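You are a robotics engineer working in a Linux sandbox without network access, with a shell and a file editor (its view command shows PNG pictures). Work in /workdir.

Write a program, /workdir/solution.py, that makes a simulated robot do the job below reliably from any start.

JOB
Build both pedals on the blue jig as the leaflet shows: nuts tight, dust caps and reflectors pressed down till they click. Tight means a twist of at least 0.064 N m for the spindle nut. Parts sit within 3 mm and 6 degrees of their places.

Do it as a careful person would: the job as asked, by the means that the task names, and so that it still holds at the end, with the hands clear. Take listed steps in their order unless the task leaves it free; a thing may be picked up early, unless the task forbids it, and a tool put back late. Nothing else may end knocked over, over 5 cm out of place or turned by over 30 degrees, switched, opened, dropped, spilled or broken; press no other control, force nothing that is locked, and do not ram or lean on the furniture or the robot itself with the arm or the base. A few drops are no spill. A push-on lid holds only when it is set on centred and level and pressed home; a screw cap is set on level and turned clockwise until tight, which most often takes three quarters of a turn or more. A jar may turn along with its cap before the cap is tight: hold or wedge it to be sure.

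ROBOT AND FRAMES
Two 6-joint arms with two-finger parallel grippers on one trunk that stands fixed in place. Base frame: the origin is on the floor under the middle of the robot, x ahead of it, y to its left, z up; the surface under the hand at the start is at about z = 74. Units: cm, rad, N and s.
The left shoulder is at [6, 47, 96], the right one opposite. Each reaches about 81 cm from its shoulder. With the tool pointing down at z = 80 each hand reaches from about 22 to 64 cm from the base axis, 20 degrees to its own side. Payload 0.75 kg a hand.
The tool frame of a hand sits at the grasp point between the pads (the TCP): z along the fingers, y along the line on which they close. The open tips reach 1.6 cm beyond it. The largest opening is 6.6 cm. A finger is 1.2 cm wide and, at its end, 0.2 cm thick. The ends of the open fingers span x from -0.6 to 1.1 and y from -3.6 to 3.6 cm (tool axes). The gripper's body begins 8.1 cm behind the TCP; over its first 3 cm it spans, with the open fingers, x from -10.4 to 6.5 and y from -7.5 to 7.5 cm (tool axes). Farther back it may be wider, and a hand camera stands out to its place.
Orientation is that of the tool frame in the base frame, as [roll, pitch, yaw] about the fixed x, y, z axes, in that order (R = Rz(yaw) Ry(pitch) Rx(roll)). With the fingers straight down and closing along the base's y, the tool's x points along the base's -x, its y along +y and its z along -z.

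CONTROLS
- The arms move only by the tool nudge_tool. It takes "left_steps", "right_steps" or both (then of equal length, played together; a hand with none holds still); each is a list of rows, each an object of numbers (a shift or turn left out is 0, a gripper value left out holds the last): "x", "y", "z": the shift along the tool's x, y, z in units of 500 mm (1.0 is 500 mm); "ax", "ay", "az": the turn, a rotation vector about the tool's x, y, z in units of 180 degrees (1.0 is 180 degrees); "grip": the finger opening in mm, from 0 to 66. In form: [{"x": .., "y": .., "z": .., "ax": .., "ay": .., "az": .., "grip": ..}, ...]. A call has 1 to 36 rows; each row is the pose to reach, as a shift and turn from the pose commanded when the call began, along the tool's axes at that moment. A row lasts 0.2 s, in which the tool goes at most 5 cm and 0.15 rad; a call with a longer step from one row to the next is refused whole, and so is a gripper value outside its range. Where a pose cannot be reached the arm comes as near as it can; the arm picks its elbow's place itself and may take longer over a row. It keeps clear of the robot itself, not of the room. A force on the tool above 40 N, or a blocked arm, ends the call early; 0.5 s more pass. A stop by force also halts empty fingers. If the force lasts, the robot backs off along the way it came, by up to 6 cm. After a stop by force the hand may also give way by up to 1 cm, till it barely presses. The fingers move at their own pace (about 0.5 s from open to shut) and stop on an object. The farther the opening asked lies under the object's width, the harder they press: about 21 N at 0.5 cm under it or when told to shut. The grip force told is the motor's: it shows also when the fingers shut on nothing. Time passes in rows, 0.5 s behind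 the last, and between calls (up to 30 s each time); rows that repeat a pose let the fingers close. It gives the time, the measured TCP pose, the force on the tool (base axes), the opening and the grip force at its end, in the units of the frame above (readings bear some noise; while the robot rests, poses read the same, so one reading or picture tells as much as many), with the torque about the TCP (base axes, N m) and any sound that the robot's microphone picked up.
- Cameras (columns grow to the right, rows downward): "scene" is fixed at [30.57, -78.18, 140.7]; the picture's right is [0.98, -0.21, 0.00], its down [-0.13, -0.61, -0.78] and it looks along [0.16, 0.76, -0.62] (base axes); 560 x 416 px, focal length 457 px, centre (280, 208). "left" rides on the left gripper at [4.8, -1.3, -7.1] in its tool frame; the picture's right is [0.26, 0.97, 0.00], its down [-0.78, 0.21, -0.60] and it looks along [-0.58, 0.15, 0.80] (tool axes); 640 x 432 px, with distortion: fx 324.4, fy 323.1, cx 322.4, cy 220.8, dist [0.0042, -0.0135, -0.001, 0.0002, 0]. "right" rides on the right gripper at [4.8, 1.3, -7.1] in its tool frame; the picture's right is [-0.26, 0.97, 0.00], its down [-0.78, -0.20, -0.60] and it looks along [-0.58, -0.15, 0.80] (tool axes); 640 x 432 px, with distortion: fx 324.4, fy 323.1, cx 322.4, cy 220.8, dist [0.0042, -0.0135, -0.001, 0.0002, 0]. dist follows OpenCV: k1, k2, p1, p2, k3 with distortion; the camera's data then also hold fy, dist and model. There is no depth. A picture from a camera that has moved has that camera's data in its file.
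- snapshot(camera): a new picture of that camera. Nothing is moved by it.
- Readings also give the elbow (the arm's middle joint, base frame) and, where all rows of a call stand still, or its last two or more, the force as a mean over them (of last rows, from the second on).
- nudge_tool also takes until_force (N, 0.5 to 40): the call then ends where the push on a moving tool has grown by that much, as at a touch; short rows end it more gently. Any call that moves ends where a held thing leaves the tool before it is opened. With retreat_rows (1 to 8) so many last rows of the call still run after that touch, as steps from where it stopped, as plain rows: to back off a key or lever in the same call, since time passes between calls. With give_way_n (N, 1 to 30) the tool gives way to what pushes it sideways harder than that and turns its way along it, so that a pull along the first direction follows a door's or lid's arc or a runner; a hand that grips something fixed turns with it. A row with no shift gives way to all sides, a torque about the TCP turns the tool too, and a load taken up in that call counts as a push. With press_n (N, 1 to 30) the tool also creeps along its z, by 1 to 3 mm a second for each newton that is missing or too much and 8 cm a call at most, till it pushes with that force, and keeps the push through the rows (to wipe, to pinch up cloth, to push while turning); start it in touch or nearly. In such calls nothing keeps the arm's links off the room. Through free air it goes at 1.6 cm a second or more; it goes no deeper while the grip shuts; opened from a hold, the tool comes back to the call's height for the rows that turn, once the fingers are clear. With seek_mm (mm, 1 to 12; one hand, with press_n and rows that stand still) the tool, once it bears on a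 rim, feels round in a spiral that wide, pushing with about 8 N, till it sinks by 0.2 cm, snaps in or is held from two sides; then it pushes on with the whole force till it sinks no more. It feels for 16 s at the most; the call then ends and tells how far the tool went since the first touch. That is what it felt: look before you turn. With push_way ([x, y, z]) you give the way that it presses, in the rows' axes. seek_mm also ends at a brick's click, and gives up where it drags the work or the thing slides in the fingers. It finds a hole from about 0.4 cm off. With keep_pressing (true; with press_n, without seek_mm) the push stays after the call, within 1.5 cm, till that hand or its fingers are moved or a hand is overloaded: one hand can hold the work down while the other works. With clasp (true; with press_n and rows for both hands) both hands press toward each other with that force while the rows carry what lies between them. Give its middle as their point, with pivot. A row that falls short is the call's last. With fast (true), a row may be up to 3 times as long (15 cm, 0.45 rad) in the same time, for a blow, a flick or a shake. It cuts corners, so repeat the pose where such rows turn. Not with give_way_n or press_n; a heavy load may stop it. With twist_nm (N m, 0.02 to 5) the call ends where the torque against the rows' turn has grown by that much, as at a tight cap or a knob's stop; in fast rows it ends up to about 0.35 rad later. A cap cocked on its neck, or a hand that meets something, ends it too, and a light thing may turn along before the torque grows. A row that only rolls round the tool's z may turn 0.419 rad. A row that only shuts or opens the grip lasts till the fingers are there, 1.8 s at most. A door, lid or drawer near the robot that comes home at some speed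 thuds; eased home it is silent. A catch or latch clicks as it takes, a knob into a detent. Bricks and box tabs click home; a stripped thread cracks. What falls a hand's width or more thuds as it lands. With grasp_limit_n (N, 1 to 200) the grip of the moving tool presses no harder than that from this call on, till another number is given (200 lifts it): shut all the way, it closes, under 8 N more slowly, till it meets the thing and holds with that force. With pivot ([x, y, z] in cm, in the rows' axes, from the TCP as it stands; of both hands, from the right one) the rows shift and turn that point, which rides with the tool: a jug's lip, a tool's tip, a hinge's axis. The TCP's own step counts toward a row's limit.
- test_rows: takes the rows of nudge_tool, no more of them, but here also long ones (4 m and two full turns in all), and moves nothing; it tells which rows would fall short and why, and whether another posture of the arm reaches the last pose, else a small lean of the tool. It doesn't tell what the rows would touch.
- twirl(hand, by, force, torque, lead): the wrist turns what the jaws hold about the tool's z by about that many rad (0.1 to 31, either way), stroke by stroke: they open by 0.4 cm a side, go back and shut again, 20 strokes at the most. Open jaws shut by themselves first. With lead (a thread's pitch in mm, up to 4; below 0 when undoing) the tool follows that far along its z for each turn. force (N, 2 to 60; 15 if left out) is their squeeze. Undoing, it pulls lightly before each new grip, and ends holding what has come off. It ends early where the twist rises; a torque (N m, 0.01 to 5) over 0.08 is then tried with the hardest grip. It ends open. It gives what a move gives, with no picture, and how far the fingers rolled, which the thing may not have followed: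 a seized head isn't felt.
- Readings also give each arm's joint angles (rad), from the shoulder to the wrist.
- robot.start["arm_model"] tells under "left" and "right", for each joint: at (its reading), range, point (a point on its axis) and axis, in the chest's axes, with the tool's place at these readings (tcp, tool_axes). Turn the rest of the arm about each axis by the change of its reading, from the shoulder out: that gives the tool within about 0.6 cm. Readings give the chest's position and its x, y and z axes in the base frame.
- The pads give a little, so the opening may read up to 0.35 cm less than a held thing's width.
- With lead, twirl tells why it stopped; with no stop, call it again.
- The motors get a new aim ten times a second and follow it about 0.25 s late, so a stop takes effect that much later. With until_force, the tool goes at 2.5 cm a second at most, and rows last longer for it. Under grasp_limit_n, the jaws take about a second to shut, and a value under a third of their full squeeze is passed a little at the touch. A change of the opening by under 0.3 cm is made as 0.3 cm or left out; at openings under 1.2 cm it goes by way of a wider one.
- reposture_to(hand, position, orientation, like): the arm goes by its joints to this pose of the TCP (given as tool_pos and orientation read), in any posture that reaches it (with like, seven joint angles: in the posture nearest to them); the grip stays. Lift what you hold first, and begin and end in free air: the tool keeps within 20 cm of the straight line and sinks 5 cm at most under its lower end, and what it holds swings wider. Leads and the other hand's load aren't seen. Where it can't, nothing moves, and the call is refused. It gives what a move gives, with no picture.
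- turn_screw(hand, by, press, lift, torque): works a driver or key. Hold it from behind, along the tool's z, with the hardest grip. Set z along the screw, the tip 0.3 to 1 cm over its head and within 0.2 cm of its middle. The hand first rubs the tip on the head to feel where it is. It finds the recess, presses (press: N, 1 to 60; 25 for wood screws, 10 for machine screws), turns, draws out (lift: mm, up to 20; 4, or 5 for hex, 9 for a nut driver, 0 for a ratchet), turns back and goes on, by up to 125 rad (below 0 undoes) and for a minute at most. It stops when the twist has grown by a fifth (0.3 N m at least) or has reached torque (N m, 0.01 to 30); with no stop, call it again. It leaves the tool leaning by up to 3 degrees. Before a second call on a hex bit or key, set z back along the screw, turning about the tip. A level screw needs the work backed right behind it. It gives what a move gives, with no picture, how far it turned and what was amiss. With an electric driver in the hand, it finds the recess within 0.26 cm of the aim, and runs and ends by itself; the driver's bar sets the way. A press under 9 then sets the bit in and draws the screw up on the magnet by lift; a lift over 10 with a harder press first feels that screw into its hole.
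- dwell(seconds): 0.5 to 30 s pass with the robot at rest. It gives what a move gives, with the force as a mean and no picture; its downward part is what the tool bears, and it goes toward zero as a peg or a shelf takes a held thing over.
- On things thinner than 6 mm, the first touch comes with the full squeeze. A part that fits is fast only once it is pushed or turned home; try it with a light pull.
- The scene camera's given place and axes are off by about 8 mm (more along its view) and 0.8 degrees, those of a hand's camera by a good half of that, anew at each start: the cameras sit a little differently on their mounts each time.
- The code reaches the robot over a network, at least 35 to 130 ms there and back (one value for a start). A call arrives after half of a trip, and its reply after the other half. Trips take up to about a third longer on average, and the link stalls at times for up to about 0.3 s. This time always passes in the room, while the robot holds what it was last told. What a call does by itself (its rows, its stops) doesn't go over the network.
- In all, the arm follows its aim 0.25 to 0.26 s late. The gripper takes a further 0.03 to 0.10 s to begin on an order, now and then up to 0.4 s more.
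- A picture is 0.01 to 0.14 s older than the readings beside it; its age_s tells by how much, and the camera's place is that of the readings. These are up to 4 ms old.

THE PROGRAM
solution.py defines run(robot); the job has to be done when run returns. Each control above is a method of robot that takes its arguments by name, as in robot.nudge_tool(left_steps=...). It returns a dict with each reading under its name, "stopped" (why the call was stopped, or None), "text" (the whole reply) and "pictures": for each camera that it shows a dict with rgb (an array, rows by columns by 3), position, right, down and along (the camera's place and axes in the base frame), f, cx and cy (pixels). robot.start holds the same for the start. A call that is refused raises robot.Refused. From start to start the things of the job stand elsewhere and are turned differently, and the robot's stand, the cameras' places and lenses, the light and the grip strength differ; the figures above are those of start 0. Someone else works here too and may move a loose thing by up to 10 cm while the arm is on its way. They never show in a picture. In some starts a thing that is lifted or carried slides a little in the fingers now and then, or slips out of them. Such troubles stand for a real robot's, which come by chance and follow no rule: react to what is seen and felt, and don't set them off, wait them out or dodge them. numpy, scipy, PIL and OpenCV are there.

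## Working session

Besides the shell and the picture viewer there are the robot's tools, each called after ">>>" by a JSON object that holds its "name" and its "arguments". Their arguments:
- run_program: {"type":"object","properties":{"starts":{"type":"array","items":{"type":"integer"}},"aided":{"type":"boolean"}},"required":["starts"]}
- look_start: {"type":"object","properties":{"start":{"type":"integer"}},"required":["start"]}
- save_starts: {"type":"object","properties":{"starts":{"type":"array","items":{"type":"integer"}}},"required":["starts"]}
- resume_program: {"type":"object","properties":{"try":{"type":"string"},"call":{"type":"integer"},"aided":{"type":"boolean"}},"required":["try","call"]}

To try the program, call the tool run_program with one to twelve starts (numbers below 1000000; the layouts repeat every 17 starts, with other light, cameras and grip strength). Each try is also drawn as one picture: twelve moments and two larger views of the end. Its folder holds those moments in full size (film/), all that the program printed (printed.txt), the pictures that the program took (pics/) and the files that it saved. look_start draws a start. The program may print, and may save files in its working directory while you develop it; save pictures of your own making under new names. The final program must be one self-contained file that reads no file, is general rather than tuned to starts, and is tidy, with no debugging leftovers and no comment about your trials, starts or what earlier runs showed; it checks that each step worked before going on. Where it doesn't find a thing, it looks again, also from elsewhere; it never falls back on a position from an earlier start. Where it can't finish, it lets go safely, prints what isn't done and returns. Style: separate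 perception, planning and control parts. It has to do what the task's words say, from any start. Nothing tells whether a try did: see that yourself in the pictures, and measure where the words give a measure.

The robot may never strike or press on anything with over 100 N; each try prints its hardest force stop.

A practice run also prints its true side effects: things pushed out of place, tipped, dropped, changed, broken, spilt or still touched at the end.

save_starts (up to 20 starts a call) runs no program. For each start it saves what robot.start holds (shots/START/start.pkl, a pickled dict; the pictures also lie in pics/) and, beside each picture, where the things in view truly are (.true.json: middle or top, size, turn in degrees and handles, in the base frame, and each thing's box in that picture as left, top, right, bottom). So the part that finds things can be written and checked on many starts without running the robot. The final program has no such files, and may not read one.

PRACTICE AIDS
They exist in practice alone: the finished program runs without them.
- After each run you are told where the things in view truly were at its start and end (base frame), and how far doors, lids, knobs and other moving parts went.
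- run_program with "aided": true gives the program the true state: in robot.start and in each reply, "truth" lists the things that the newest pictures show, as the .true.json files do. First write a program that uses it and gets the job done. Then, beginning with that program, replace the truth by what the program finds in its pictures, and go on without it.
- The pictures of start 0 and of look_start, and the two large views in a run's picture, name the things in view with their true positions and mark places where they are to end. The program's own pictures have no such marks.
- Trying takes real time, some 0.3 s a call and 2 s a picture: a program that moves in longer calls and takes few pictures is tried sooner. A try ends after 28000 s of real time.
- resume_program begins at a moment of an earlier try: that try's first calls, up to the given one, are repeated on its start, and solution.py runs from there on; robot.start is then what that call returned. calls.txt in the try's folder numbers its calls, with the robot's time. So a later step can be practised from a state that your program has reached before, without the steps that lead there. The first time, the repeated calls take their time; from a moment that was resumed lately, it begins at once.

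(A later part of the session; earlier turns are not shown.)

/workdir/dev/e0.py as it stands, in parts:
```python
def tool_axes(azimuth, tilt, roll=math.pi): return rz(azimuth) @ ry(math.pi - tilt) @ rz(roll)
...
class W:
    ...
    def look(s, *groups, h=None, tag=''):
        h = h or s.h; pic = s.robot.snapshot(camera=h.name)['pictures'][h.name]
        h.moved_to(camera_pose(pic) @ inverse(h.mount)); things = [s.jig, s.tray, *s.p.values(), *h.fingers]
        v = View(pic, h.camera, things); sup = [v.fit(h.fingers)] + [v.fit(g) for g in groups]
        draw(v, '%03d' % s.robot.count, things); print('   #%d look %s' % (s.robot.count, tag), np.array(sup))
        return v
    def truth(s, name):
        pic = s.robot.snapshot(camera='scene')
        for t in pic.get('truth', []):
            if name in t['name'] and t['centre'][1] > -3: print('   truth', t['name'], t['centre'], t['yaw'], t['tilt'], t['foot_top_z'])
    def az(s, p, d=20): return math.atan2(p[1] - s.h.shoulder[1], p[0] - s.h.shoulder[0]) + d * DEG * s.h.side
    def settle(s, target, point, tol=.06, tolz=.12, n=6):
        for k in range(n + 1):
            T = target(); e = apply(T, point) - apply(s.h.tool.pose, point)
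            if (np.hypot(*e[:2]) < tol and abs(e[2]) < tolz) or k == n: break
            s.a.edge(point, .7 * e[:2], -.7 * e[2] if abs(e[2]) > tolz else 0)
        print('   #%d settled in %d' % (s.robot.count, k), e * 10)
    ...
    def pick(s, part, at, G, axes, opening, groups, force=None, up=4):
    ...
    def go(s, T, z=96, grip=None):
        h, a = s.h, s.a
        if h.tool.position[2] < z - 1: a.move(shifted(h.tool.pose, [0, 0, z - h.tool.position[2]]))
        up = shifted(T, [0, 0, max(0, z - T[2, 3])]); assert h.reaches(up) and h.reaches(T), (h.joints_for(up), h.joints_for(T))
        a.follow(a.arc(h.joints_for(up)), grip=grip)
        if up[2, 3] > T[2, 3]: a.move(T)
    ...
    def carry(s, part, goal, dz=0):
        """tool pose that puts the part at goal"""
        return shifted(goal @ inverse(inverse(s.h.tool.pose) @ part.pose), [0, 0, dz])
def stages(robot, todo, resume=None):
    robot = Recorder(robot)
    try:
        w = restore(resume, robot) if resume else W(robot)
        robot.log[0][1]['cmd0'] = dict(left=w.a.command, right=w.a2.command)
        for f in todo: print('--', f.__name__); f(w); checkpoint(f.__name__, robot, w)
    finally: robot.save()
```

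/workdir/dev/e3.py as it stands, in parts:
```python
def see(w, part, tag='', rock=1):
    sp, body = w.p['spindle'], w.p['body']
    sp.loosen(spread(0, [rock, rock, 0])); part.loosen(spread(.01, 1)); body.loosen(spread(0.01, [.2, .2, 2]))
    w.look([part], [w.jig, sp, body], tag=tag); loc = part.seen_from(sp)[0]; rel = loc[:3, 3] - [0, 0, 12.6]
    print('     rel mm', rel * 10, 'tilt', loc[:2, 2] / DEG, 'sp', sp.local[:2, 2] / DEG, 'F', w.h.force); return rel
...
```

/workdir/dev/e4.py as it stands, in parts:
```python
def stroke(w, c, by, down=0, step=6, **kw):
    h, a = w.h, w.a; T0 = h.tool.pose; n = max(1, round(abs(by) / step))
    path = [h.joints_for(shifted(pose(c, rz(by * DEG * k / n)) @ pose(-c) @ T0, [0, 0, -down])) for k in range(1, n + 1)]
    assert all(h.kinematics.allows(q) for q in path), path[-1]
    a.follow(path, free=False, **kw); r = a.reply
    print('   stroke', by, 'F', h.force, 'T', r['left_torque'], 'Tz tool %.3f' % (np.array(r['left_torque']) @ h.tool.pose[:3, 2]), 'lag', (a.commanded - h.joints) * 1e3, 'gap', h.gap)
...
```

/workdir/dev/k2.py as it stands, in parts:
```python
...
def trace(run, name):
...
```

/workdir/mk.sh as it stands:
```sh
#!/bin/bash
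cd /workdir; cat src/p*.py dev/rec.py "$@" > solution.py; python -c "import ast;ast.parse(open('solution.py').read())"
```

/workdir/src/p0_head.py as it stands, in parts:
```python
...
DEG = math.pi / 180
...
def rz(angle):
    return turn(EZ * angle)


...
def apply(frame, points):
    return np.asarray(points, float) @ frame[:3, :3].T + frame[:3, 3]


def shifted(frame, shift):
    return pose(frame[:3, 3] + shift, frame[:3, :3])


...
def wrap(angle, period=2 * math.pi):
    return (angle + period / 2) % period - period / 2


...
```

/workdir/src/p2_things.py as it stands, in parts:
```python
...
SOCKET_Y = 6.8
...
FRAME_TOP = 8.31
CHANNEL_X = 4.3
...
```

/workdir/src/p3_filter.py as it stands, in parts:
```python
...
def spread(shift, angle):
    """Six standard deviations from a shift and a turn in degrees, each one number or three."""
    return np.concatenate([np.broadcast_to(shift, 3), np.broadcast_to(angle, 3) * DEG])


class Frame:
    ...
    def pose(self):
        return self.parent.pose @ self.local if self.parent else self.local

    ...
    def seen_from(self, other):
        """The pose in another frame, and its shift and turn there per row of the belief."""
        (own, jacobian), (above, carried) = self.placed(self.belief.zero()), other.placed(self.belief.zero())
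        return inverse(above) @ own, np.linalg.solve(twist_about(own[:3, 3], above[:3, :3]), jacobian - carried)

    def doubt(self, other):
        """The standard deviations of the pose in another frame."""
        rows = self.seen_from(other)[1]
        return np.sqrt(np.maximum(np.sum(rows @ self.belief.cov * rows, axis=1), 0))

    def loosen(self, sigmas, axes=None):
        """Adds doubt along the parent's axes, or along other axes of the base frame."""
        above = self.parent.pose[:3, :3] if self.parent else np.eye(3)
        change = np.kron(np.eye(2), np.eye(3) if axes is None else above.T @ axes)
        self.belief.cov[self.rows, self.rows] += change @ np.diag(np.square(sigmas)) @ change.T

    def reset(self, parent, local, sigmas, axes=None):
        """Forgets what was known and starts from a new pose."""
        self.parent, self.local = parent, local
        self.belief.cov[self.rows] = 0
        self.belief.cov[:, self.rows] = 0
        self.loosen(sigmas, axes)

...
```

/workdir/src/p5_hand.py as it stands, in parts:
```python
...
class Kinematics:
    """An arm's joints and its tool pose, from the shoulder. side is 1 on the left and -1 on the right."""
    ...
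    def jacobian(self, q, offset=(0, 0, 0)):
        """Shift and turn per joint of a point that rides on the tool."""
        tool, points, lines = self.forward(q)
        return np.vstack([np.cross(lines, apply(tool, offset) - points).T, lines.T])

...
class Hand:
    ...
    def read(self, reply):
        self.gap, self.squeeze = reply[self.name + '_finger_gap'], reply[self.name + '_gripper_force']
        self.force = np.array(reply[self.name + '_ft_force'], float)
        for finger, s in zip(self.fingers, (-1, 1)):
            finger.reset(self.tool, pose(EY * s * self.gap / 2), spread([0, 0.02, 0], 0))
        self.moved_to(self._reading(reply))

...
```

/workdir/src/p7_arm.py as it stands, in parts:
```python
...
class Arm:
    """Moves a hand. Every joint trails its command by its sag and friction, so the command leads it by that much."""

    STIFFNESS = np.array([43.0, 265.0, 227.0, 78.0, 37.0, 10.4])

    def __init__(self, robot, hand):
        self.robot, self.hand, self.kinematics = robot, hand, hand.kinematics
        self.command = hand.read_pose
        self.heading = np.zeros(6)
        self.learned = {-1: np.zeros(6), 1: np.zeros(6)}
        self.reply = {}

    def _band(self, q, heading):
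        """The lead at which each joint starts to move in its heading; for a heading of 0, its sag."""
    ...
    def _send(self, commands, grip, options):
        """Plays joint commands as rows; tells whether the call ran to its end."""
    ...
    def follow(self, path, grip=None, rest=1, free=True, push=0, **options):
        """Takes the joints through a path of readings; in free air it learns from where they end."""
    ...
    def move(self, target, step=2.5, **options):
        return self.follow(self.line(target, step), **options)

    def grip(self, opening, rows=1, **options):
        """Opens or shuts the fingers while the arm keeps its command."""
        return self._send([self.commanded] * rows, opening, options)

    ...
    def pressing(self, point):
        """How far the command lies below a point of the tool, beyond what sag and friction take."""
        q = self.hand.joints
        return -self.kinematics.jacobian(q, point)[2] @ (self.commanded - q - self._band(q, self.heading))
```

```bash
cd /workdir; head -c 2500 runs/026_start7/printed.txt
```

```text
-- nut_on
   #365 look  [0.78 0.54 0.81]
     rel mm [-1.24 -1.5   7.77] tilt [0.92 0.61] sp [-0.38  0.12] F [ 3.7 -3.4 -2.5]
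   dip [ 0.15 -0.17  0.27] [-0.3  0.4  4.4]
   #368 look  [0.75 0.67 0.81]
     rel mm [-0.62 -1.61  2.66] tilt [-0.01  1.57] sp [ 0.16 -0.62] F [-0.3  0.4  4.4]
   truth spindle nut [54.1, 7.4, 88.1] -110.0 1 [87.8, 88.5]
   dip [ 0.13 -0.1   0.3 ] [ 0.3 -0.4  4.7]
   #372 look  [0.79 0.73 0.8 ]
     rel mm [-0.97 -1.35  2.91] tilt [0.54 1.2 ] sp [ 0.17 -0.45] F [ 0.3 -0.4  4.7]
   truth spindle nut [54.0, 7.5, 88.1] -110.0 1 [87.8, 88.5]
   dip [0.1  0.02 0.11] [-3.6  3.5  5.4]
   #376 look  [0.74 0.41 0.76]
     rel mm [ 0.55 -0.25  0.9 ] tilt [1.59 0.58] sp [-0.6  -0.34] F [-3.6  3.5  5.4]
   truth spindle nut [54.0, 7.6, 88.0] -110.0 1 [87.6, 88.3]
   truth spindle nut [54.0, 7.8, 88.0] -110.0 0 [87.6, 88.3]
   #381 look  [0.76 0.59 0.77]
     rel mm [1.21 0.75 0.59] tilt [2.09 1.2 ] sp [-1.   -0.31] F [-0.7  0.4  1.4]
== checkpoint nut_on call 381
-- nut_turn
0 [54.0, 7.8, 88.0] -110.0 [87.6, 88.3]
   #385 settled in 1 [-0.56  0.66 -0.49]
   stroke -48 F [ 4.2 -4.1 -1.1] T [0.14, 0.01, 0.02] Tz tool 0.057 lag [ -1.26 -28.94  12.05   0.38  -4.47   1.29] gap 1.4
1 [54.0, 7.8, 87.9] -159.0 [87.6, 88.3]
   #393 settled in 3 [ 0.98  1.14 -0.91]
   stroke -48 F [ 5.  -4.8 -1.3] T [0.15, 0.01, 0.02] Tz tool 0.062 lag [  0.22 -28.39  10.89  -0.31  -2.54  -1.06] gap 1.44
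2 [54.0, 7.8, 87.9] 156.0 [87.6, 88.2]
   #400 settled in 2 [ 0.4   0.73 -0.8 ]
   stroke -48 F [ 4.7 -3.9 -1.4] T [0.12, 0.06, 0.0] Tz tool 0.048 lag [ -1.42 -30.81  12.17  -1.52  -5.78  -1.17] gap 1.29
3 [54.0, 7.8, 87.9] 122.0 [87.6, 88.2]
   #406 settled in 1 [-0.2  0.   0.7]
   stroke -48 F [ 6.  -5.  -2.2] T [0.08, 0.0, 0.05] Tz tool 0.003 lag [ -1.37 -28.9    9.83   0.02  -7.88  -5.75] gap 1.29
4 [54.0, 7.8, 87.9] 62.0 [87.6, 88.2]
   #414 settled in 3 [-0.11 -0.12  1.19]
   stroke -48 F [ 6.  -6.3 -3. ] T [0.12, -0.01, 0.02] Tz tool 0.052 lag [ -0.77 -32.32  12.43  -1.95  -7.12   2.71] gap 1.29
5 [54.0, 7.8, 87.9] 2.0 [87.6, 88.2]
   #419 settled in 0 [ 0.29  0.75 -1.12]
   stroke -48 F [ 4.7 -4.1  0.3] T [0.14, 0.04, 0.05] Tz tool 0.024 lag [ -1.97 -31.01  12.43   2.32  -7.41  -1.86] gap 1.29
6 [54.0, 7.8, 87.9] -59.0 [87.5, 88.2]
   #425 settled in 1 [-0.11  1.18 -1.03]
   stroke -48 F [ 5.3 -5.1 -2.3] T [0.09, 0.05, 0.0] Tz tool 0.034 lag [ -0.3  -29.09   7.88  -4.2   -1.32   3.19] gap 1.29
7 [54.0, 7.8, 87.8] -119.0 [87.5, 88.2]
   #433 settled in 3 [0.71 1
```

```bash
cd /workdir; cat >> dev/e4.py <<'E'
def nut_truth(w): 
    z = [t for t in w.robot.snapshot(camera='left')['truth'] if 'nut' in t['name'] and t['centre'][1] > 0][0]; return z
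def one_stroke(w, z, force, by=-48, d=.2):
    h, a = w.h, w.a; t = 38 * DEG; G = np.array([-.17 + d * math.sin(t), 0, 1.6 - d * math.cos(t)]); c = apply(w.jig.pose, [0, SOCKET_Y, 0])
    R = tool_axes(w.az(c, 58), t); T = pose([c[0], c[1], z] - R @ G, R)
    a.move(T, step=2); w.settle(lambda: T, G, .15, .12, 3); a.grip(0, 1, grasp_limit_n=force); stroke(w, c, by); a.grip(2.2)
def nut_down(w):
    for k in range(40):
        z = nut_truth(w); print(k, z['centre'], z['yaw'], z['foot_top_z'])
        if z['centre'][2] < 87.25: break
        one_stroke(w, z['centre'][2] + .05, 10)
def nut_tight(w):
    for k, f in enumerate([4] * 9 + [6, 6, 10, 10, 15, 15, 22, 22, 200, 200]):
        z = nut_truth(w); print(k, f, z['centre'], z['yaw'], z['foot_top_z']); w.truth('pedal spindle')
        one_stroke(w, z['centre'][2] + .08, f)
def run(robot): stages(robot, [nut_down, nut_tight], '/workdir/runs/026_start7/ck_nut_turn.pkl')
E
./mk.sh dev/e0.py dev/e3.py dev/e4.py
```

```text
(no output)
```

>>> {"name": "resume_program", "arguments": {"try": "026_start7", "call": 469, "aided": true}}

```text
start 7: the program ran to its end; ended at 899 s after 274 calls; force stops 0; side effects: none; picture: runs/027_start7/film.png
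truly, at the start (base frame, cm): pedal spindle middle [63.8, 16.9, 81.7], turned -97.0 degrees; dust seal middle [48.7, 18.7, 76.4], turned -97.0 degrees; inner bearing middle [49.4, 24.5, 76.5], turned -97.0 degrees; pedal body middle [50.5, 46.3, 78.4], turned -74.0 degrees; outer bearing middle [50.1, 30.3, 76.5], turned -97.0 degrees; spindle washer middle [50.8, 36.0, 76.4], turned -97.0 degrees; pedal spindle middle [65.9, -14.3, 81.7], turned -91.0 degrees; dust seal middle [50.7, -14.1, 76.4], turned -91.0 degrees; inner bearing middle [50.6, -19.9, 76.5], turned -91.0 degrees; pedal body middle [55.3, -40.2, 78.4], turned 56.0 degrees; outer bearing middle [50.5, -25.7, 76.5], turned -91.0 degrees; spindle washer middle [50.5, -31.5, 76.4], turned -91.0 degrees; spindle nut middle [55.9, 17.9, 76.6], turned -97.0 degrees; dust cap middle [40.9, 16.4, 75.0], turned -35.0 degrees; pedal reflector middle [57.3, 29.6, 78.5], turned -97.0 degrees; pedal reflector middle [58.0, 35.4, 78.5], turned -97.0 degrees
truly, at the end (base frame, cm): pedal spindle middle [54.0, 7.8, 81.5], turned -94.0 degrees; pedal body middle [54.0, 7.7, 82.2], turned -102.0 degrees; outer bearing middle [54.0, 7.8, 86.4], turned -137.0 degrees; spindle washer middle [54.0, 7.8, 86.7], turned 131.0 degrees; pedal spindle middle [65.9, -14.3, 81.7], turned -91.0 degrees; dust seal middle [50.7, -14.1, 76.4], turned -91.0 degrees; inner bearing middle [50.6, -19.9, 76.5], turned -91.0 degrees; pedal body middle [55.3, -40.2, 78.4], turned 56.0 degrees; outer bearing middle [50.5, -25.7, 76.5], turned -91.0 degrees; spindle washer middle [50.5, -31.5, 76.4], turned -91.0 degrees; spindle nut middle [54.0, 7.8, 87.2], turned -114.0 degrees; dust cap middle [40.9, 16.4, 75.0], turned -35.0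 degrees; pedal reflector middle [57.4, 29.4, 78.5], turned -97.0 degrees; pedal reflector middle [58.1, 35.1, 78.5], turned -97.0 degrees; spindle nut middle [57.9, -14.2, 76.6], turned -91.0 degrees; dust cap middle [61.4, 5.1, 75.0], turned -65.0 degrees
gap 1.36
10 6 [54.0, 7.8, 87.2] -109.0 [86.9, 87.5]
   truth pedal spindle [54.0, 7.8, 81.5] -94.0 0 [75.2, 87.8]
   #670 settled in 3 [ 0.68 -1.    2.77]
   stroke -48 F [ 3.9 -2.5  2.3] T [-0.01, -0.1, 0.01] Tz tool 0.017 lag [ -0.02 -25.82   2.65   2.01   5.02  -3.31] gap 1.33
11 10 [54.0, 7.8, 87.2] -113.0 [86.9, 87.5]
   truth pedal spindle [54.0, 7.8, 81.5] -94.0 0 [75.2, 87.8]
   #679 settled in 3 [ 0.49 -2.14  1.57]
   stroke -48 F [ 5.4 -4.5  2.8] T [0.11, -0.02, 0.06] Tz tool 0.018 lag [ -1.32 -26.01   7.43   8.96  -6.01 -15.09] gap 1.29
12 10 [53.7, 7.7, 87.2] -113.0 [86.9, 87.6]
   truth pedal spindle [53.9, 7.8, 81.5] -94.0 2 [75.2, 87.9]
   #688 settled in 3 [ 0.56 -0.28  1.75]
   stroke -48 F [ 3.4 -4.2  2.1] T [0.03, 0.0, 0.07] Tz tool -0.039 lag [ -0.96 -29.1    5.5   -3.64   1.06  -2.21] gap 1.29
13 15 [54.0, 7.8, 87.2] -113.0 [86.9, 87.5]
   truth pedal spindle [54.0, 7.8, 81.5] -93.0 0 [75.2, 87.8]
   #697 settled in 3 [-1.55 -2.09 -0.19]
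   stroke -48 F [ 3.6 -4.1  2. ] T [0.15, 0.03, 0.12] Tz tool -0.023 lag [  0.02 -30.64  11.36   7.2   -9.15 -12.52] gap 1.25
14 15 [54.0, 7.8, 87.2] -114.0 [86.9, 87.5]
   truth pedal spindle [54.0, 7.8, 81.5] -94.0 0 [75.2, 87.8]
   #706 settled in 3 [-1.11  0.84 -2.65]
   stroke -48 F [ 4.  -2.8  1.7] T [0.09, -0.07, 0.11] Tz tool -0.016 lag [ -1.5  -26.35   2.21  10.77  -0.14 -16.12] gap 1.25
15 22 [54.0, 7.8, 87.2] -113.0 [86.9, 87.5]
   truth pedal spindle [54.0, 7.8, 81.5] -94.0 0 [75.2, 87.8]
   #715 settled in 3 [ 0.77 -0.22  1.15]
   stroke -48 F [ 4.9 -4.2  1.3] T [0.02, -0.03, 0.13] Tz tool -0.083 lag [  0.04 -25.68   2.78   8.88  -0.4  -18.64] gap 1.25
16 22 [54.0, 7.8, 87.2] -114.0 [86.9, 87.5]
   truth pedal spindle [54.0, 7.8, 81.5] -94.0 0 [75.2, 87.8]
   #722 settled in 1 [-0.14 -1.29 -0.98]
   stroke -48 F [ 3.1 -2.5  2.9] T [-0.03, -0.16, 0.13] Tz tool -0.071 lag [  0.28 -24.78  -1.23   5.31   6.01 -12.69] gap 1.25
17 200 [54.0, 7.8, 87.2] -114.0 [86.9, 87.5]
   truth pedal spindle [54.0, 7.8, 81.5] -94.0 0 [75.2, 87.8]
   #731 settled in 3 [-0.78  0.5  -1.01]
   stroke -48 F [ 2.9 -2.4  2.3] T [0.12, -0.03, 0.2] Tz tool -0.083 lag [  0.15 -22.33  -3.22  15.54   4.66 -24.14] gap 1.21
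18 200 [54.0, 7.8, 87.2] -114.0 [86.9, 87.5]
   truth pedal spindle [54.0, 7.8, 81.5] -94.0 0 [75.2, 87.8]
   #740 settled in 3 [ 1.29 -0.56  3.07]
   stroke -48 F [ 3.8 -3.7  2.4] T [0.1, 0.0, 0.01] Tz tool 0.046 lag [ -2.34 -25.61   4.79  12.83  -5.35 -13.13] gap 1.36
== checkpoint nut_tight call 743
```

```bash
cd /workdir; grep -v settled runs/027_start7/printed.txt | cut -c1-130 | sed 's/lag.*gap/gap/' | tail -75
```

```text
   stroke -48 F [ 5.5 -5.9 -2.6] T [0.1, 0.06, 0.02] Tz tool 0.020 gap 1.25
16 [54.0, 7.8, 87.4] -59.0 [87.0, 87.7]
   stroke -48 F [ 4.4 -4.6 -2. ] T [0.14, 0.07, 0.0] Tz tool 0.056 gap 1.29
17 [54.0, 7.8, 87.3] -118.0 [87.0, 87.7]
   stroke -48 F [ 5.7 -5.4 -3.6] T [0.14, 0.03, 0.04] Tz tool 0.034 gap 1.29
18 [54.0, 7.8, 87.3] -179.0 [87.0, 87.6]
   stroke -48 F [ 5.2 -3.7 -2.6] T [0.11, 0.04, 0.03] Tz tool 0.023 gap 1.29
19 [54.0, 7.8, 87.3] 122.0 [87.0, 87.6]
   stroke -48 F [ 5.8 -5.7 -0.7] T [0.16, 0.04, 0.05] Tz tool 0.035 gap 1.29
20 [54.0, 7.8, 87.3] 62.0 [87.0, 87.6]
   stroke -48 F [ 5.8 -4.5 -3.4] T [0.07, 0.03, 0.04] Tz tool -0.004 gap 1.29
21 [54.0, 7.8, 87.3] 3.0 [86.9, 87.6]
   stroke -48 F [ 5.  -5.2 -3.4] T [0.12, 0.07, 0.02] Tz tool 0.028 gap 1.29
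22 [54.0, 7.8, 87.2] -58.0 [86.9, 87.5]
== checkpoint nut_down call 588
-- nut_tight
0 4 [54.0, 7.8, 87.2] -58.0 [86.9, 87.5]
   truth pedal spindle [54.0, 7.8, 81.5] -94.0 0 [75.2, 87.8]
   stroke -48 F [ 4.7 -3.7 -3.6] T [0.01, -0.04, -0.01] Tz tool 0.025 gap 1.48
1 4 [54.0, 7.8, 87.2] -92.0 [86.9, 87.5]
   truth pedal spindle [54.0, 7.8, 81.5] -94.0 0 [75.2, 87.8]
   stroke -48 F [ 5.  -3.7 -0.4] T [0.05, 0.02, -0.03] Tz tool 0.044 gap 1.44
2 4 [54.0, 7.8, 87.2] -95.0 [86.9, 87.5]
   truth pedal spindle [54.0, 7.8, 81.5] -94.0 0 [75.2, 87.8]
   stroke -48 F [ 3.6 -4.2 -1.5] T [0.03, -0.08, 0.01] Tz tool 0.032 gap 1.33
3 4 [54.0, 7.8, 87.2] -105.0 [86.9, 87.5]
   truth pedal spindle [54.0, 7.8, 81.5] -94.0 0 [75.2, 87.8]
   stroke -48 F [ 3.  -3.2  0.9] T [0.06, -0.03, 0.01] Tz tool 0.033 gap 1.4
4 4 [54.0, 7.8, 87.2] -105.0 [86.9, 87.5]
   truth pedal spindle [54.0, 7.8, 81.5] -94.0 0 [75.2, 87.8]
   #618 STOP stopped in row 8 (left hand): the held thing left the tool; the commanded pose is now the measured one
   stroke -48 F [ 1.4 -1.4  4.4] T [-0.03, -0.07, -0.01] Tz tool 0.008 gap 1.33
5 4 [54.0, 7.8, 87.2] -106.0 [86.9, 87.5]
   truth pedal spindle [54.0, 7.8, 81.5] -94.0 0 [75.2, 87.8]
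   stroke -48 F [ 4.9 -3.7  1.9] T [0.09, -0.03, 0.07] Tz tool 0.002 gap 1.36
6 4 [54.0, 7.8, 87.2] -106.0 [86.9, 87.5]
   truth pedal spindle [54.0, 7.8, 81.5] -94.0 0 [75.2, 87.8]
   stroke -48 F [ 3.8 -3.   1.9] T [0.08, 0.01, 0.03] Tz tool 0.017 gap 1.36
7 4 [54.0, 7.8, 87.2] -109.0 [86.9, 87.5]
   truth pedal spindle [54.0, 7.8, 81.5] -94.0 0 [75.2, 87.8]
   stroke -48 F [ 3.9 -4.7  2.6] T [0.06, 0.01, -0.01] Tz tool 0.037 gap 1.44
8 4 [54.0, 7.8, 87.2] -109.0 [86.9, 87.5]
   truth pedal spindle [54.0, 7.8, 81.5] -94.0 0 [75.2, 87.8]
   stroke -48 F [ 3.7 -4.4  1.5] T [0.11, -0.03, 0.03] Tz tool 0.044 gap 1.36
9 6 [54.0, 7.8, 87.2] -109.0 [86.9, 87.5]
   truth pedal spindle [54.0, 7.8, 81.5] -94.0 0 [75.2, 87.8]
   stroke -48 F [ 4.9 -4.1  0.5] T [0.09, 0.03, 0.04] Tz tool 0.008 gap 1.36
10 6 [54.0, 7.8, 87.2] -109.0 [86.9, 87.5]
   truth pedal spindle [54.0, 7.8, 81.5] -94.0 0 [75.2, 87.8]
   stroke -48 F [ 3.9 -2.5  2.3] T [-0.01, -0.1, 0.01] Tz tool 0.017 gap 1.33
11 10 [54.0, 7.8, 87.2] -113.0 [86.9, 87.5]
   truth pedal spindle [54.0, 7.8, 81.5] -94.0 0 [75.2, 87.8]
   stroke -48 F [ 5.4 -4.5  2.8] T [0.11, -0.02, 0.06] Tz tool 0.018 gap 1.29
12 10 [53.7, 7.7, 87.2] -113.0 [86.9, 87.6]
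   truth pedal spindle [53.9, 7.8, 81.5] -94.0 2 [75.2, 87.9]
   stroke -48 F [ 3.4 -4.2  2.1] T [0.03, 0.0, 0.07] Tz tool -0.039 gap 1.29
13 15 [54.0, 7.8, 87.2] -113.0 [86.9, 87.5]
   truth pedal spindle [54.0, 7.8, 81.5] -93.0 0 [75.2, 87.8]
   stroke -48 F [ 3.6 -4.1  2. ] T [0.15, 0.03, 0.12] Tz tool -0.023 gap 1.25
14 15 [54.0, 7.8, 87.2] -114.0 [86.9, 87.5]
   truth pedal spindle [54.0, 7.8, 81.5] -94.0 0 [75.2, 87.8]
   stroke -48 F [ 4.  -2.8  1.7] T [0.09, -0.07, 0.11] Tz tool -0.016 gap 1.25
15 22 [54.0, 7.8, 87.2] -113.0 [86.9, 87.5]
   truth pedal spindle [54.0, 7.8, 81.5] -94.0 0 [75.2, 87.8]
   stroke -48 F [ 4.9 -4.2  1.3] T [0.02, -0.03, 0.13] Tz tool -0.083 gap 1.25
16 22 [54.0, 7.8, 87.2] -114.0 [86.9, 87.5]
   truth pedal spindle [54.0, 7.8, 81.5] -94.0 0 [75.2, 87.8]
   stroke -48 F [ 3.1 -2.5  2.9] T [-0.03, -0.16, 0.13] Tz tool -0.071 gap 1.25
17 200 [54.0, 7.8, 87.2] -114.0 [86.9, 87.5]
   truth pedal spindle [54.0, 7.8, 81.5] -94.0 0 [75.2, 87.8]
   stroke -48 F [ 2.9 -2.4  2.3] T [0.12, -0.03, 0.2] Tz tool -0.083 gap 1.21
18 200 [54.0, 7.8, 87.2] -114.0 [86.9, 87.5]
   truth pedal spindle [54.0, 7.8, 81.5] -94.0 0 [75.2, 87.8]
   stroke -48 F [ 3.8 -3.7  2.4] T [0.1, 0.0, 0.01] Tz tool 0.046 gap 1.36
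== checkpoint nut_tight call 743
```

```bash
cd /workdir
cat > dev/e5.py <<'E'
def apex(d, t, roll=math.pi): return np.array([-.17 + d * math.sin(t), 0, 1.6 - d * math.cos(t)]) if roll else np.array([.82 - d * math.sin(t), 0, 1.6 - d * math.cos(t)])
def press(w, point, newtons):
    h, a = w.h, w.a; q0 = h.joints
    for f in newtons:
        q = h.joints; J = a.kinematics.jacobian(q, point)
        ok = a._send([q + a._band(q, np.sign(-J[2])) - J[2] * f / 100 / a.STIFFNESS] * 2, None, {})
        print('   press', f, 'F', h.force, a.reply['left_torque'], 'at', apply(h.tool.pose, point), 'gap', h.gap, [(k, a.reply[k]) for k in a.reply if not k.startswith(('left', 'right', 'chest', 'clock', 'text', 'stopped', 'pictures', 'truth'))])
        if not ok or any('sound' in k or 'hear' in k for k in a.reply): break
def cap(w):
    h, a, part, sp, body = w.h, w.a, w.p['cap'], w.p['spindle'], w.p['body']; t = 33 * DEG; G = apex(.7, t)
    w.p['nut'].reset(sp, pose([0, 0, 11.7], rz(13 * DEG)), spread(.03, [.5, .5, 20])); body.loosen(spread(0, [0, 0, 8]))
    a.move(shifted(h.tool.pose, [0, 0, 3]), grip=4); w.look([w.jig, sp, body])
    w.pick(part, np.array([0, 0, 1.3]), G, tool_axes(w.az(part.position, 20), t), 4.2, [[part]], 200, up=3)
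    a.move(shifted(h.tool.pose, [0, 0, 2.5]), step=.6); w.look([part]); w.truth('cap'); print(part.pose[:3, 2:].T)
    R = tool_axes(w.az(sp.position, 20), t); c = lambda: apply(part.local, [0, 0, 0])
    tgt = lambda z: pose(apply(sp.pose, [0, 0, z]) - R @ c(), R)
    w.go(shifted(tgt(15), [2, 0, 0]), z=93); see(w, part); a.move(tgt(13.3), step=.5); see(w, part); w.settle(lambda: tgt(13), c(), .08, .3); w.truth('cap')
    for z in (12.4, 12, 11.6, 11.2, 10.8, 10.5):
        a.move(tgt(z), step=.3, free=False); print(z, part.seen_from(sp)[0][:3, 3], h.force); w.truth('cap')
        if h.force[2] > 4: break
    see(w, part)
def cap_on(w):
    h, a, part, sp, body = w.h, w.a, w.p['cap'], w.p['spindle'], w.p['body']
    for f in (5, 10, 15, 20, 25, 30, 35): press(w, apply(part.local, [0, 0, 1.3]), [f]); w.truth('cap')
    see(w, part); press(w, apply(part.local, [0, 0, 1.3]), [0]); a.grip(4); a.move(shifted(h.tool.pose, [0, 0, 3])); w.truth('cap'); part.reset(sp, pose([0, 0, 11]), spread([.05, .05, .3], 2)); see(w, part)
def run(robot): stages(robot, [cap, cap_on], '/workdir/runs/027_start7/ck_nut_tight.pkl')
E
./mk.sh dev/e0.py dev/e3.py dev/e5.py
```

```text
(no output)
```

>>> {"name": "resume_program", "arguments": {"try": "027_start7", "call": 743, "aided": true}}

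```text
start 7: the program ran to its end; ended at 957 s after 66 calls; force stops 2, the hardest at 43 N; side effects: none; picture: runs/028_start7/film.png
truly, at the start (base frame, cm): pedal spindle middle [63.8, 16.9, 81.7], turned -97.0 degrees; dust seal middle [48.7, 18.7, 76.4], turned -97.0 degrees; inner bearing middle [49.4, 24.5, 76.5], turned -97.0 degrees; pedal body middle [50.5, 46.3, 78.4], turned -74.0 degrees; outer bearing middle [50.1, 30.3, 76.5], turned -97.0 degrees; spindle washer middle [50.8, 36.0, 76.4], turned -97.0 degrees; pedal spindle middle [65.9, -14.3, 81.7], turned -91.0 degrees; dust seal middle [50.7, -14.1, 76.4], turned -91.0 degrees; inner bearing middle [50.6, -19.9, 76.5], turned -91.0 degrees; pedal body middle [55.3, -40.2, 78.4], turned 56.0 degrees; outer bearing middle [50.5, -25.7, 76.5], turned -91.0 degrees; spindle washer middle [50.5, -31.5, 76.4], turned -91.0 degrees; spindle nut middle [55.9, 17.9, 76.6], turned -97.0 degrees; dust cap middle [40.9, 16.4, 75.0], turned -35.0 degrees; pedal reflector middle [57.3, 29.6, 78.5], turned -97.0 degrees; pedal reflector middle [58.0, 35.4, 78.5], turned -97.0 degrees
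truly, at the end (base frame, cm): pedal body middle [54.1, 7.8, 82.2], turned -98.0 degrees; pedal spindle middle [65.9, -14.3, 81.7], turned -91.0 degrees; dust seal middle [50.7, -14.1, 76.4], turned -91.0 degrees; inner bearing middle [50.6, -19.9, 76.5], turned -91.0 degrees; pedal body middle [55.3, -40.2, 78.4], turned 56.0 degrees; outer bearing middle [50.5, -25.7, 76.5], turned -91.0 degrees; spindle washer middle [50.5, -31.5, 76.4], turned -91.0 degrees; dust cap middle [54.1, 7.8, 87.3], turned -16.0 degrees; pedal reflector middle [57.4, 29.4, 78.5], turned -97.0 degrees; pedal reflector middle [58.1, 35.1, 78.5], turned -97.0 degrees; spindle nut middle [57.9, -14.2, 76.6], turned -91.0 degrees; dust cap middle [61.4, 5.1, 75.0], turned -65.0 degrees; pedal reflector middle [57.7, -26.0, 78.5], turned -91.0 degrees; pedal reflector middle [57.7, -31.8, 78.5], turned -91.0 degrees; pedal parts board middle [57.8, 26.3, 76.2], turned -97.0 degrees; pedal parts board middle [58.6, -23.0, 76.2], turned -91.0 degrees
 0.82]
     rel mm [-1.52 -0.82 -9.1 ] tilt [-0.24  3.35] sp [-0.35 -1.06] F [ 0.7 -1.5  7.4]
== checkpoint cap call 787
-- cap_on
   press 5 F [ 3.  -2.7 13.7] [0.05, -0.05, 0.03] at [53.98  7.81 88.05] gap 2.54 []
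   truth dust cap [53.8, 7.6, 87.6] -33.0 1 [86.6, 88.7]
   truth dust cap [61.4, 5.1, 75.0] -65.0 0 [74.0, 76.0]
   press 10 F [ 1.9 -3.3 17.3] [-0.09, -0.32, -0.02] at [53.88  8.   88.03] gap 2.54 []
   truth dust cap [53.7, 7.8, 87.6] -33.0 2 [86.5, 88.7]
   truth dust cap [61.4, 5.1, 75.0] -65.0 0 [74.0, 76.0]
   press 15 F [ 4.4 -3.9 23.3] [-0.01, -0.31, -0.02] at [53.75  8.25 87.97] gap 2.54 []
   truth dust cap [53.6, 8.0, 87.6] -32.0 5 [86.4, 88.7]
   truth dust cap [61.4, 5.1, 75.0] -65.0 0 [74.0, 76.0]
   press 20 F [ 2.4 -3.3 20.6] [-0.31, -0.24, -0.09] at [53.12  8.78 87.16] gap 2.5 []
   truth dust cap [53.1, 8.4, 87.4] -19.0 10 [86.1, 88.7]
   truth dust cap [61.4, 5.1, 75.0] -65.0 0 [74.0, 76.0]
   press 25 F [ 7.4 -7.6 32.6] [-0.56, -0.24, -0.1] at [52.84  8.84 87.1 ] gap 2.42 []
   truth dust cap [52.9, 8.5, 87.3] -19.0 10 [86.1, 88.6]
   truth dust cap [61.4, 5.1, 75.0] -65.0 0 [74.0, 76.0]
   #798 STOP stopped in row 2 (left hand): the force on the tool passed its limit at 43 N (the readings are from after the stop); the commanded pose is now the measured one
   #798 heard: snap
   press 30 F [ 6.6 -4.3 -1.5] [-0.03, 0.34, 0.01] at [52.74  8.81 87.15] gap 2.46 [('stops so far', '1, the hardest at 43 N')]
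   truth dust cap [52.9, 8.5, 87.4] -18.0 10 [86.2, 88.7]
   truth dust cap [61.4, 5.1, 75.0] -65.0 0 [74.0, 76.0]
   #801 STOP stopped in row 3 (left hand): the force on the tool passed its limit at 41 N (the readings are from after the stop); the commanded pose is now the measured one
   press 35 F [ 7.5 -5.8 -0.4] [-0.07, 0.22, 0.01] at [52.68  8.87 87.15] gap 2.46 [('stops so far', '2, the hardest at 43 N')]
   truth dust cap [52.8, 8.6, 87.4] -16.0 10 [86.2, 88.7]
   truth dust cap [61.4, 5.1, 75.0] -65.0 0 [74.0, 76.0]
   #804 look  [0.85 0.27 0.35]
     rel mm [-15.44  12.58 -18.81] tilt [ 1.42 -0.68] sp [-0.35 -1.06] F [ 7.5 -5.8 -0.4]
   press 0 F [ 2.7 -1.2  3.9] [0.0, 0.21, 0.0] at [52.69  8.85 87.16] gap 2.46 [('stops so far', '2, the hardest at 43 N')]
   truth dust cap [54.1, 7.8, 87.3] -16.0 0 [86.3, 88.3]
   truth dust cap [61.4, 5.1, 75.0] -65.0 0 [74.0, 76.0]
   #809 look  [0.92 0.93 0.77]
     rel mm [  0.19   0.53 -11.8 ] tilt [-1.38  2.71] sp [-0.35  0.02] F [ 0.1  0.1 -2.6]
== checkpoint cap_on call 809
```

```bash
cd /workdir; cat dev/k2.py | head -20; cat > dev/k6.py <<'E'
exec(open('/workdir/dev/k2.py').read().split("if __name__")[0])
kin = Kinematics(1); arm = Arm.__new__(Arm); arm.kinematics = kin; arm.learned = {-1: np.zeros(6), 1: np.zeros(6)}
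E_, T_, G_ = [], [], []
for run in sys.argv[1:]:
    for b in trace(run, 'left'):
        r = b['r']
        if r.get('stopped'): break
        J = kin.jacobian(b['q']); tau = J[:3].T @ np.array(r['left_ft_force']) / 100 + J[3:].T @ np.array(r['left_torque'])
        E_.append(b['qc'] - b['q']); T_.append(tau); G_.append(arm._band(b['q'], np.zeros(6)))
E_, T_, G_ = map(np.array, (E_, T_, G_)); print(len(E_))
for j in range(6):
    A = np.c_[T_[:, j], np.ones(len(E_)), G_[:, j]]; c = np.linalg.lstsq(A, E_[:, j], rcond=None)[0]
    print(j, 'K %.1f' % (-1 / c[0]), c[1:] * [1e3, 1], 'rms mrad %.1f' % (1e3 * np.std(E_[:, j] - A @ c)), 'tau range', np.percentile(T_[:, j], [0, 5, 95, 100]))
k = np.argsort(-np.abs(T_[:, 1]))[:8]; print(np.c_[T_[k], 1e3 * (E_ - G_)[k]].round(1))
E
python dev/k6.py 021_start7 023_start7 024_start7 026_start7 028_start7
```

```text
exec(open('/workdir/dev/lib.py').read())
def trace(run, name):
    L = pickle.load(open(f'runs/{run}/rec.pkl', 'rb')); st = dict(pickle.load(open('/workdir/shots/7/start.pkl', 'rb'))); h = Hand(Belief(), name, st); out = []
    cmd = h.read_pose if 'cmd0' not in L[0][1] else L[0][1]['cmd0'][name]; first = L[0][1].get('first', 0)
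    if not first: h.read(L[0][2]); cmd = h.read_pose
    if first and 'cmd0' not in L[0][1]: cmd = CMD
    for i, (f, kw, r) in enumerate(L[1:]):
        rows = kw.get(name + '_steps')
        if f == 'reposture_to' and kw['hand'] == name: cmd = pose(kw['position'], Rotation.from_euler('xyz', kw['orientation']).as_matrix())
        elif rows: w = rows[-1]; cmd = cmd @ pose(np.array([w['x'], w['y'], w['z']]) * 50, turn(np.array([w['ax'], w['ay'], w['az']]) * math.pi))
        else: continue
        h.read(r); out.append(dict(i=i + 1 + first, qc=h.kinematics.solve(shifted(cmd, -h.shoulder)), q=h.joints, t=r['clock'], n=len(rows or []), cmd=cmd, p=h.read_pose, f=h.force, r=r, kw=kw))
    return out
if __name__ == '__main__':
    T = trace(sys.argv[1], sys.argv[2])
    F = lambda v: ' '.join('%6.1f' % x for x in v)
    for a, b in list(zip(T, T[1:]))[int(sys.argv[3]):int(sys.argv[4])]:
        print('%3d %d %.1f dc' % (b['i'], b['n'], b['t'] - a['t']), F((b['qc'] - a['qc']) * 1e3), '| dq', F((b['q'] - a['q']) * 1e3), '| e', F((b['qc'] - b['q']) * 1e3))
334
0 K 727.2 [-0.601  0.   ] rms mrad 2.4 tau range [-1.783 -0.906  0.612  1.14 ]
1 K 201.5 [-12.422  -0.101] rms mrad 12.3 tau range [-20.798  -4.506   1.559   2.127]
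2 K 345.0 [-8.877 -2.374] rms mrad 7.3 tau range [-15.324  -2.929   1.674   2.164]
3 K 73.1 [-8.449  0.   ] rms mrad 8.0 tau range [-1.681 -0.333  0.187  0.383]
4 K 453.7 [-3.143  0.   ] rms mrad 6.7 tau range [-4.708 -1.035  1.416  1.766]
5 K 367.3 [6.451 0.   ] rms mrad 7.6 tau range [-0.074 -0.048  0.052  0.162]
[[  0.8 -20.8 -15.3  -1.7  -4.7   0.2  -6.2  75.3  53.5  22.   38.4 -13.4]
 [  0.2 -14.8 -10.5  -1.4  -3.   -0.1  -3.   55.   34.   21.   26.5   3.9]
 [  0.7 -13.   -9.   -1.   -2.6   0.   -5.   61.6  34.3  15.5  20.9   1.1]
 [  0.8 -11.1  -7.8  -0.9  -2.4  -0.   -0.4  43.4  28.2   4.5  16.7   9.5]
 [  0.1  -8.6  -6.3  -0.7  -1.8  -0.    2.9  34.3  12.1   6.8  16.8   9. ]
 [  0.4  -5.3  -3.1  -0.3  -0.7  -0.   -4.4  37.9  19.7   4.5   4.7   0.2]
 [  0.2  -5.2  -3.6  -0.4  -1.1  -0.   -2.4  38.7  16.4   3.9  12.3  -1.4]
 [ -0.5  -5.   -2.9  -0.5  -0.5  -0.   -1.9  38.4  21.1   1.6   2.1   6.1]]
```

```bash
cd /workdir; sed -i 's/STIFFNESS = np.array(\[43.0, 265.0, 227.0, 78.0, 37.0, 10.4\])/STIFFNESS = np.array([260.0, 260.0, 285.0, 77.0, 120.0, 10.0])/' src/p7_arm.py
cat >> dev/e5.py <<'E'
def press(w, point, anchor, most=36, step=4, name=None):
    h, a = w.h, w.a; q = h.joints; J = a.kinematics.jacobian(q, point); base = q + a._band(q, np.sign(-J[2])); side = np.zeros(2); heard = False
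    cols = J[:2] * [1, 0, 0.15, 0.4, 1, 0]; sw = (cols.T @ np.linalg.inv(cols @ cols.T + np.eye(2))) * np.array([1, 0, 0.15, 0.4, 1, 0])[:, None]
    f = 0
    for k in range(16):
        e = (anchor - apply(h.tool.pose, point))[:2]; side += .7 * e
        if np.hypot(*e) < .25: f += min(step, most - h.force[2])
        ok = a._send([base - J[2] * f / 100 / a.STIFFNESS + sw @ side], None, {}); heard = 'heard' in a.reply
        print('   press %.0f' % f, 'F', h.force, 'off', (apply(h.tool.pose, point) - anchor) * 10, 'gap', h.gap, a.reply.get('heard'))
        if name: w.truth(name)
        if not ok or heard or h.force[2] > most - 1: break
    a.follow([q], free=False); return heard
def cap_on(w):
    h, a, part, sp, body = w.h, w.a, w.p['cap'], w.p['spindle'], w.p['body']; pt = apply(part.local, [0, 0, 1.3])
    press(w, pt, np.r_[apply(w.jig.pose, [0, SOCKET_Y, 0])[:2], apply(h.tool.pose, pt)[2]])
    a.grip(4); a.move(shifted(h.tool.pose, [0, 0, 3])); w.truth('cap'); part.reset(sp, pose([0, 0, 11.1]), spread([.05, .05, .3], 2)); see(w, part)
def reflector(w, name='reflector 1', end=1):
    h, a, part, sp, body = w.h, w.a, w.p[name], w.p['spindle'], w.p['body']; t = 42 * DEG; G = apex(.6, t, 0)
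    yaw = math.atan2(*w.tray.pose[1::-1, 0])
    w.pick(part, np.array([0, 0, 5.7]), G, tool_axes(yaw, t, 0), 2.4, [[w.tray, w.p['reflector 1'], w.p['reflector 2']] if w.p['reflector 1'].parent is w.tray else [w.tray, part]], 200, up=2)
    a.move(shifted(h.tool.pose, [0, 0, 2.5]), step=.6); w.look([part]); w.truth('reflector'); print(part.pose[:3, 2:].T)
    w.end = end * np.sign(body.pose[1, 0])
    w.go(rtgt(w, part, 1.5), z=95); rsee(w, part); a.move(rtgt(w, part, .5), step=.5); rsee(w, part)
def rtgt(w, part, z, bias=0):
    body = w.p['body']; goal = body.pose @ pose([w.end * CHANNEL_X, 0, FRAME_TOP + z]); yaw = math.atan2(goal[1, 0], goal[0, 0]); now = math.atan2(*part.pose[1::-1, 0])
    return w.carry(part, pose(goal[:3, 3] + bias, rz(now + wrap(yaw - now, math.pi))))
def rsee(w, part):
    sp, body = w.p['spindle'], w.p['body']; sp.loosen(spread(0, [.5, .5, 0])); part.loosen(spread(.01, .5)); body.loosen(spread(0.01, [.1, .1, 2]))
    w.look([part], [w.jig, body, w.p['cap']]); loc = part.seen_from(body)[0]; rel = loc[:3, 3] - [w.end * CHANNEL_X, 0, FRAME_TOP]
    print('     rel mm', rel * 10, part.doubt(body)[:3] * 10, 'tilt', loc[:2, 2] / DEG, 'body', math.atan2(*body.pose[1::-1, 0]) / DEG, 'F', w.h.force); return rel
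def reflector_in(w, name='reflector 1'):
    h, a, part, sp, body = w.h, w.a, w.p[name], w.p['spindle'], w.p['body']; bias = np.zeros(3)
    for k in range(10):
        a.move(rtgt(w, part, .4, bias), step=.6, rest=0)
        for deep in (.6, .9):
            a.move(rtgt(w, part, -deep, bias), step=.3, free=False, rest=0)
            if h.force[2] > 3.5: break
        rel = rsee(w, part)
        if rel[2] < -.45: break
        bias[:2] -= (.7 if k == 0 else .4) * (body.pose[:3, :3] @ rel)[:2]
    for z in (-2, -3, -4, -4.8):
        a.move(rtgt(w, part, z), step=.3, free=False); rsee(w, part)
    w.truth('reflector'); a.grip(2); w.truth('reflector'); part.reset(body, pose([w.end * CHANNEL_X, 0, 2.3]), spread([.05, .05, .4], 1)); a.move(shifted(h.tool.pose, [0, 0, 1.5])); rsee(w, part); w.truth('reflector')
def run(robot): stages(robot, [cap_on, reflector, reflector_in], '/workdir/runs/028_start7/ck_cap.pkl')
E
./mk.sh dev/e0.py dev/e3.py dev/e5.py
```

```text
(no output)
```

>>> {"name": "resume_program", "arguments": {"try": "028_start7", "call": 787, "aided": true}}

```text
start 7: the program ran to its end; ended at 1002 s after 59 calls; force stops 1, the hardest at 40 N; side effects: none; picture: runs/029_start7/film.png
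truly, at the start (base frame, cm): pedal spindle middle [63.8, 16.9, 81.7], turned -97.0 degrees; dust seal middle [48.7, 18.7, 76.4], turned -97.0 degrees; inner bearing middle [49.4, 24.5, 76.5], turned -97.0 degrees; pedal body middle [50.5, 46.3, 78.4], turned -74.0 degrees; outer bearing middle [50.1, 30.3, 76.5], turned -97.0 degrees; spindle washer middle [50.8, 36.0, 76.4], turned -97.0 degrees; pedal spindle middle [65.9, -14.3, 81.7], turned -91.0 degrees; dust seal middle [50.7, -14.1, 76.4], turned -91.0 degrees; inner bearing middle [50.6, -19.9, 76.5], turned -91.0 degrees; pedal body middle [55.3, -40.2, 78.4], turned 56.0 degrees; outer bearing middle [50.5, -25.7, 76.5], turned -91.0 degrees; spindle washer middle [50.5, -31.5, 76.4], turned -91.0 degrees; spindle nut middle [55.9, 17.9, 76.6], turned -97.0 degrees; dust cap middle [40.9, 16.4, 75.0], turned -35.0 degrees; pedal reflector middle [57.3, 29.6, 78.5], turned -97.0 degrees; pedal reflector middle [58.0, 35.4, 78.5], turned -97.0 degrees
truly, at the end (base frame, cm): pedal body middle [54.0, 7.7, 82.2], turned -94.0 degrees; pedal spindle middle [65.9, -14.3, 81.7], turned -91.0 degrees; dust seal middle [50.7, -14.1, 76.4], turned -91.0 degrees; inner bearing middle [50.6, -19.9, 76.5], turned -91.0 degrees; pedal body middle [55.3, -40.2, 78.4], turned 56.0 degrees; outer bearing middle [50.5, -25.7, 76.5], turned -91.0 degrees; spindle washer middle [50.5, -31.5, 76.4], turned -91.0 degrees; dust cap middle [54.0, 7.7, 87.4], turned -35.0 degrees; pedal reflector middle [54.4, 12.0, 83.5], turned -94.0 degrees; pedal reflector middle [58.1, 35.1, 78.5], turned -97.0 degrees; spindle nut middle [57.9, -14.2, 76.6], turned -91.0 degrees; dust cap middle [61.4, 5.1, 75.0], turned -65.0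 degrees; pedal reflector middle [57.7, -26.0, 78.5], turned -91.0 degrees; pedal reflector middle [57.7, -31.8, 78.5], turned -91.0 degrees; pedal parts board middle [57.8, 26.3, 76.2], turned -97.0 degrees; leaflet middle [84.2, -8.5, 87.3], turned -88.0 degrees
ngs are from after the stop); the commanded pose is now the measured one
   press 28 F [ 2.9 -2.6  1.8] off [-2.29  0.94 -9.89] gap 2.46 None
   truth dust cap [54.0, 7.7, 87.4] -42.0 0 [86.4, 88.4]
   truth dust cap [61.4, 5.1, 75.0] -65.0 0 [74.0, 76.0]
   #801 look  [0.8  0.75 0.85]
     rel mm [  0.11   0.23 -12.07] tilt [0.47 1.7 ] sp [-0.79 -0.47] F [ 0.9 -0.5 -3.8]
== checkpoint cap_on call 801
-- reflector
   #806 look  [0.9  0.89]
   #808 look  [0.91 0.87]
   #813 settled in 3 [-0.04  0.57 -0.56]
   #814 look  [0.91 0.91]
   #817 settled in 3 [ 0.08 -0.18  0.74]
   gap 0.39 33.2
   #819 look  [0.77 0.73]
   in hand [0.39 0.   1.08] [0.05 0.02 0.05 0.01 0.01 0.01]
   #821 look  [0.78 0.82]
   truth pedal reflector [57.3, 29.4, 81.0] -97.0 1 [77.9, 84.1]
   truth pedal reflector [58.1, 35.1, 78.5] -97.0 0 [75.4, 81.6]
[[-0.01  0.01  1.  ]
 [57.47 29.53 77.92]]
   #826 look  [0.59 0.67 0.88]
     rel mm [-0.2  -2.27 12.91] [0.34 0.68 0.64] tilt [-0.1   0.82] body -104.5467057444907 F [-0.3 -1.1  1.3]
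   #828 look  [0.65 0.72 0.74]
     rel mm [ 1.31 -3.27  3.13] [0.32 0.57 0.58] tilt [-0.12  1.  ] body -104.333613973277 F [ 0.4 -0.4  1.5]
== checkpoint reflector call 828
-- reflector_in
   #832 look  [0.71 0.67 0.71]
     rel mm [ 0.34  0.83 -8.88] [0.16 0.57 0.53] tilt [-0.6   0.04] body -101.11990924719352 F [-2.   2.4  1.5]
   #834 look  [0.81 0.65 0.72]
     rel mm [ -0.57   0.36 -21.69] [0.14 0.48 0.43] tilt [-0.22  0.06] body -99.00703911757978 F [-3.6  2.6 -0.7]
   #836 look  [0.81 0.59 0.74]
     rel mm [ -0.62  -0.06 -32.28] [0.16 0.43 0.4 ] tilt [0.05 0.06] body -96.85581683001189 F [ 1.5 -0.8  2. ]
   #838 look  [0.81 0.69 0.81]
     rel mm [ -0.53   0.06 -42.03] [0.18 0.42 0.39] tilt [0.04 0.31] body -94.43555229520007 F [-3.9  3.7  1.3]
   #840 look  [0.76 0.61 0.79]
     rel mm [ -0.35   0.09 -48.16] [0.21 0.42 0.39] tilt [ 0.32 -0.15] body -93.57192352648752 F [-3.   3.5  2.1]
   truth pedal reflector [54.3, 12.2, 84.5] -92.0 1 [81.3, 87.6]
   truth pedal reflector [58.1, 35.1, 78.5] -97.0 0 [75.4, 81.6]
   truth pedal reflector [54.4, 12.0, 83.5] -95.0 0 [80.4, 86.6]
   truth pedal reflector [58.1, 35.1, 78.5] -97.0 0 [75.4, 81.6]
   #845 look  [0.89 0.47 0.79]
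     rel mm [  0.02   0.02 -58.12] [0.47 0.51 0.59] tilt [0.1  0.12] body -93.46095397284333 F [ 0.6  0.5 -2.8]
   truth pedal reflector [54.4, 12.0, 83.5] -94.0 0 [80.4, 86.6]
   truth pedal reflector [58.1, 35.1, 78.5] -97.0 0 [75.4, 81.6]
== checkpoint reflector_in call 846
```

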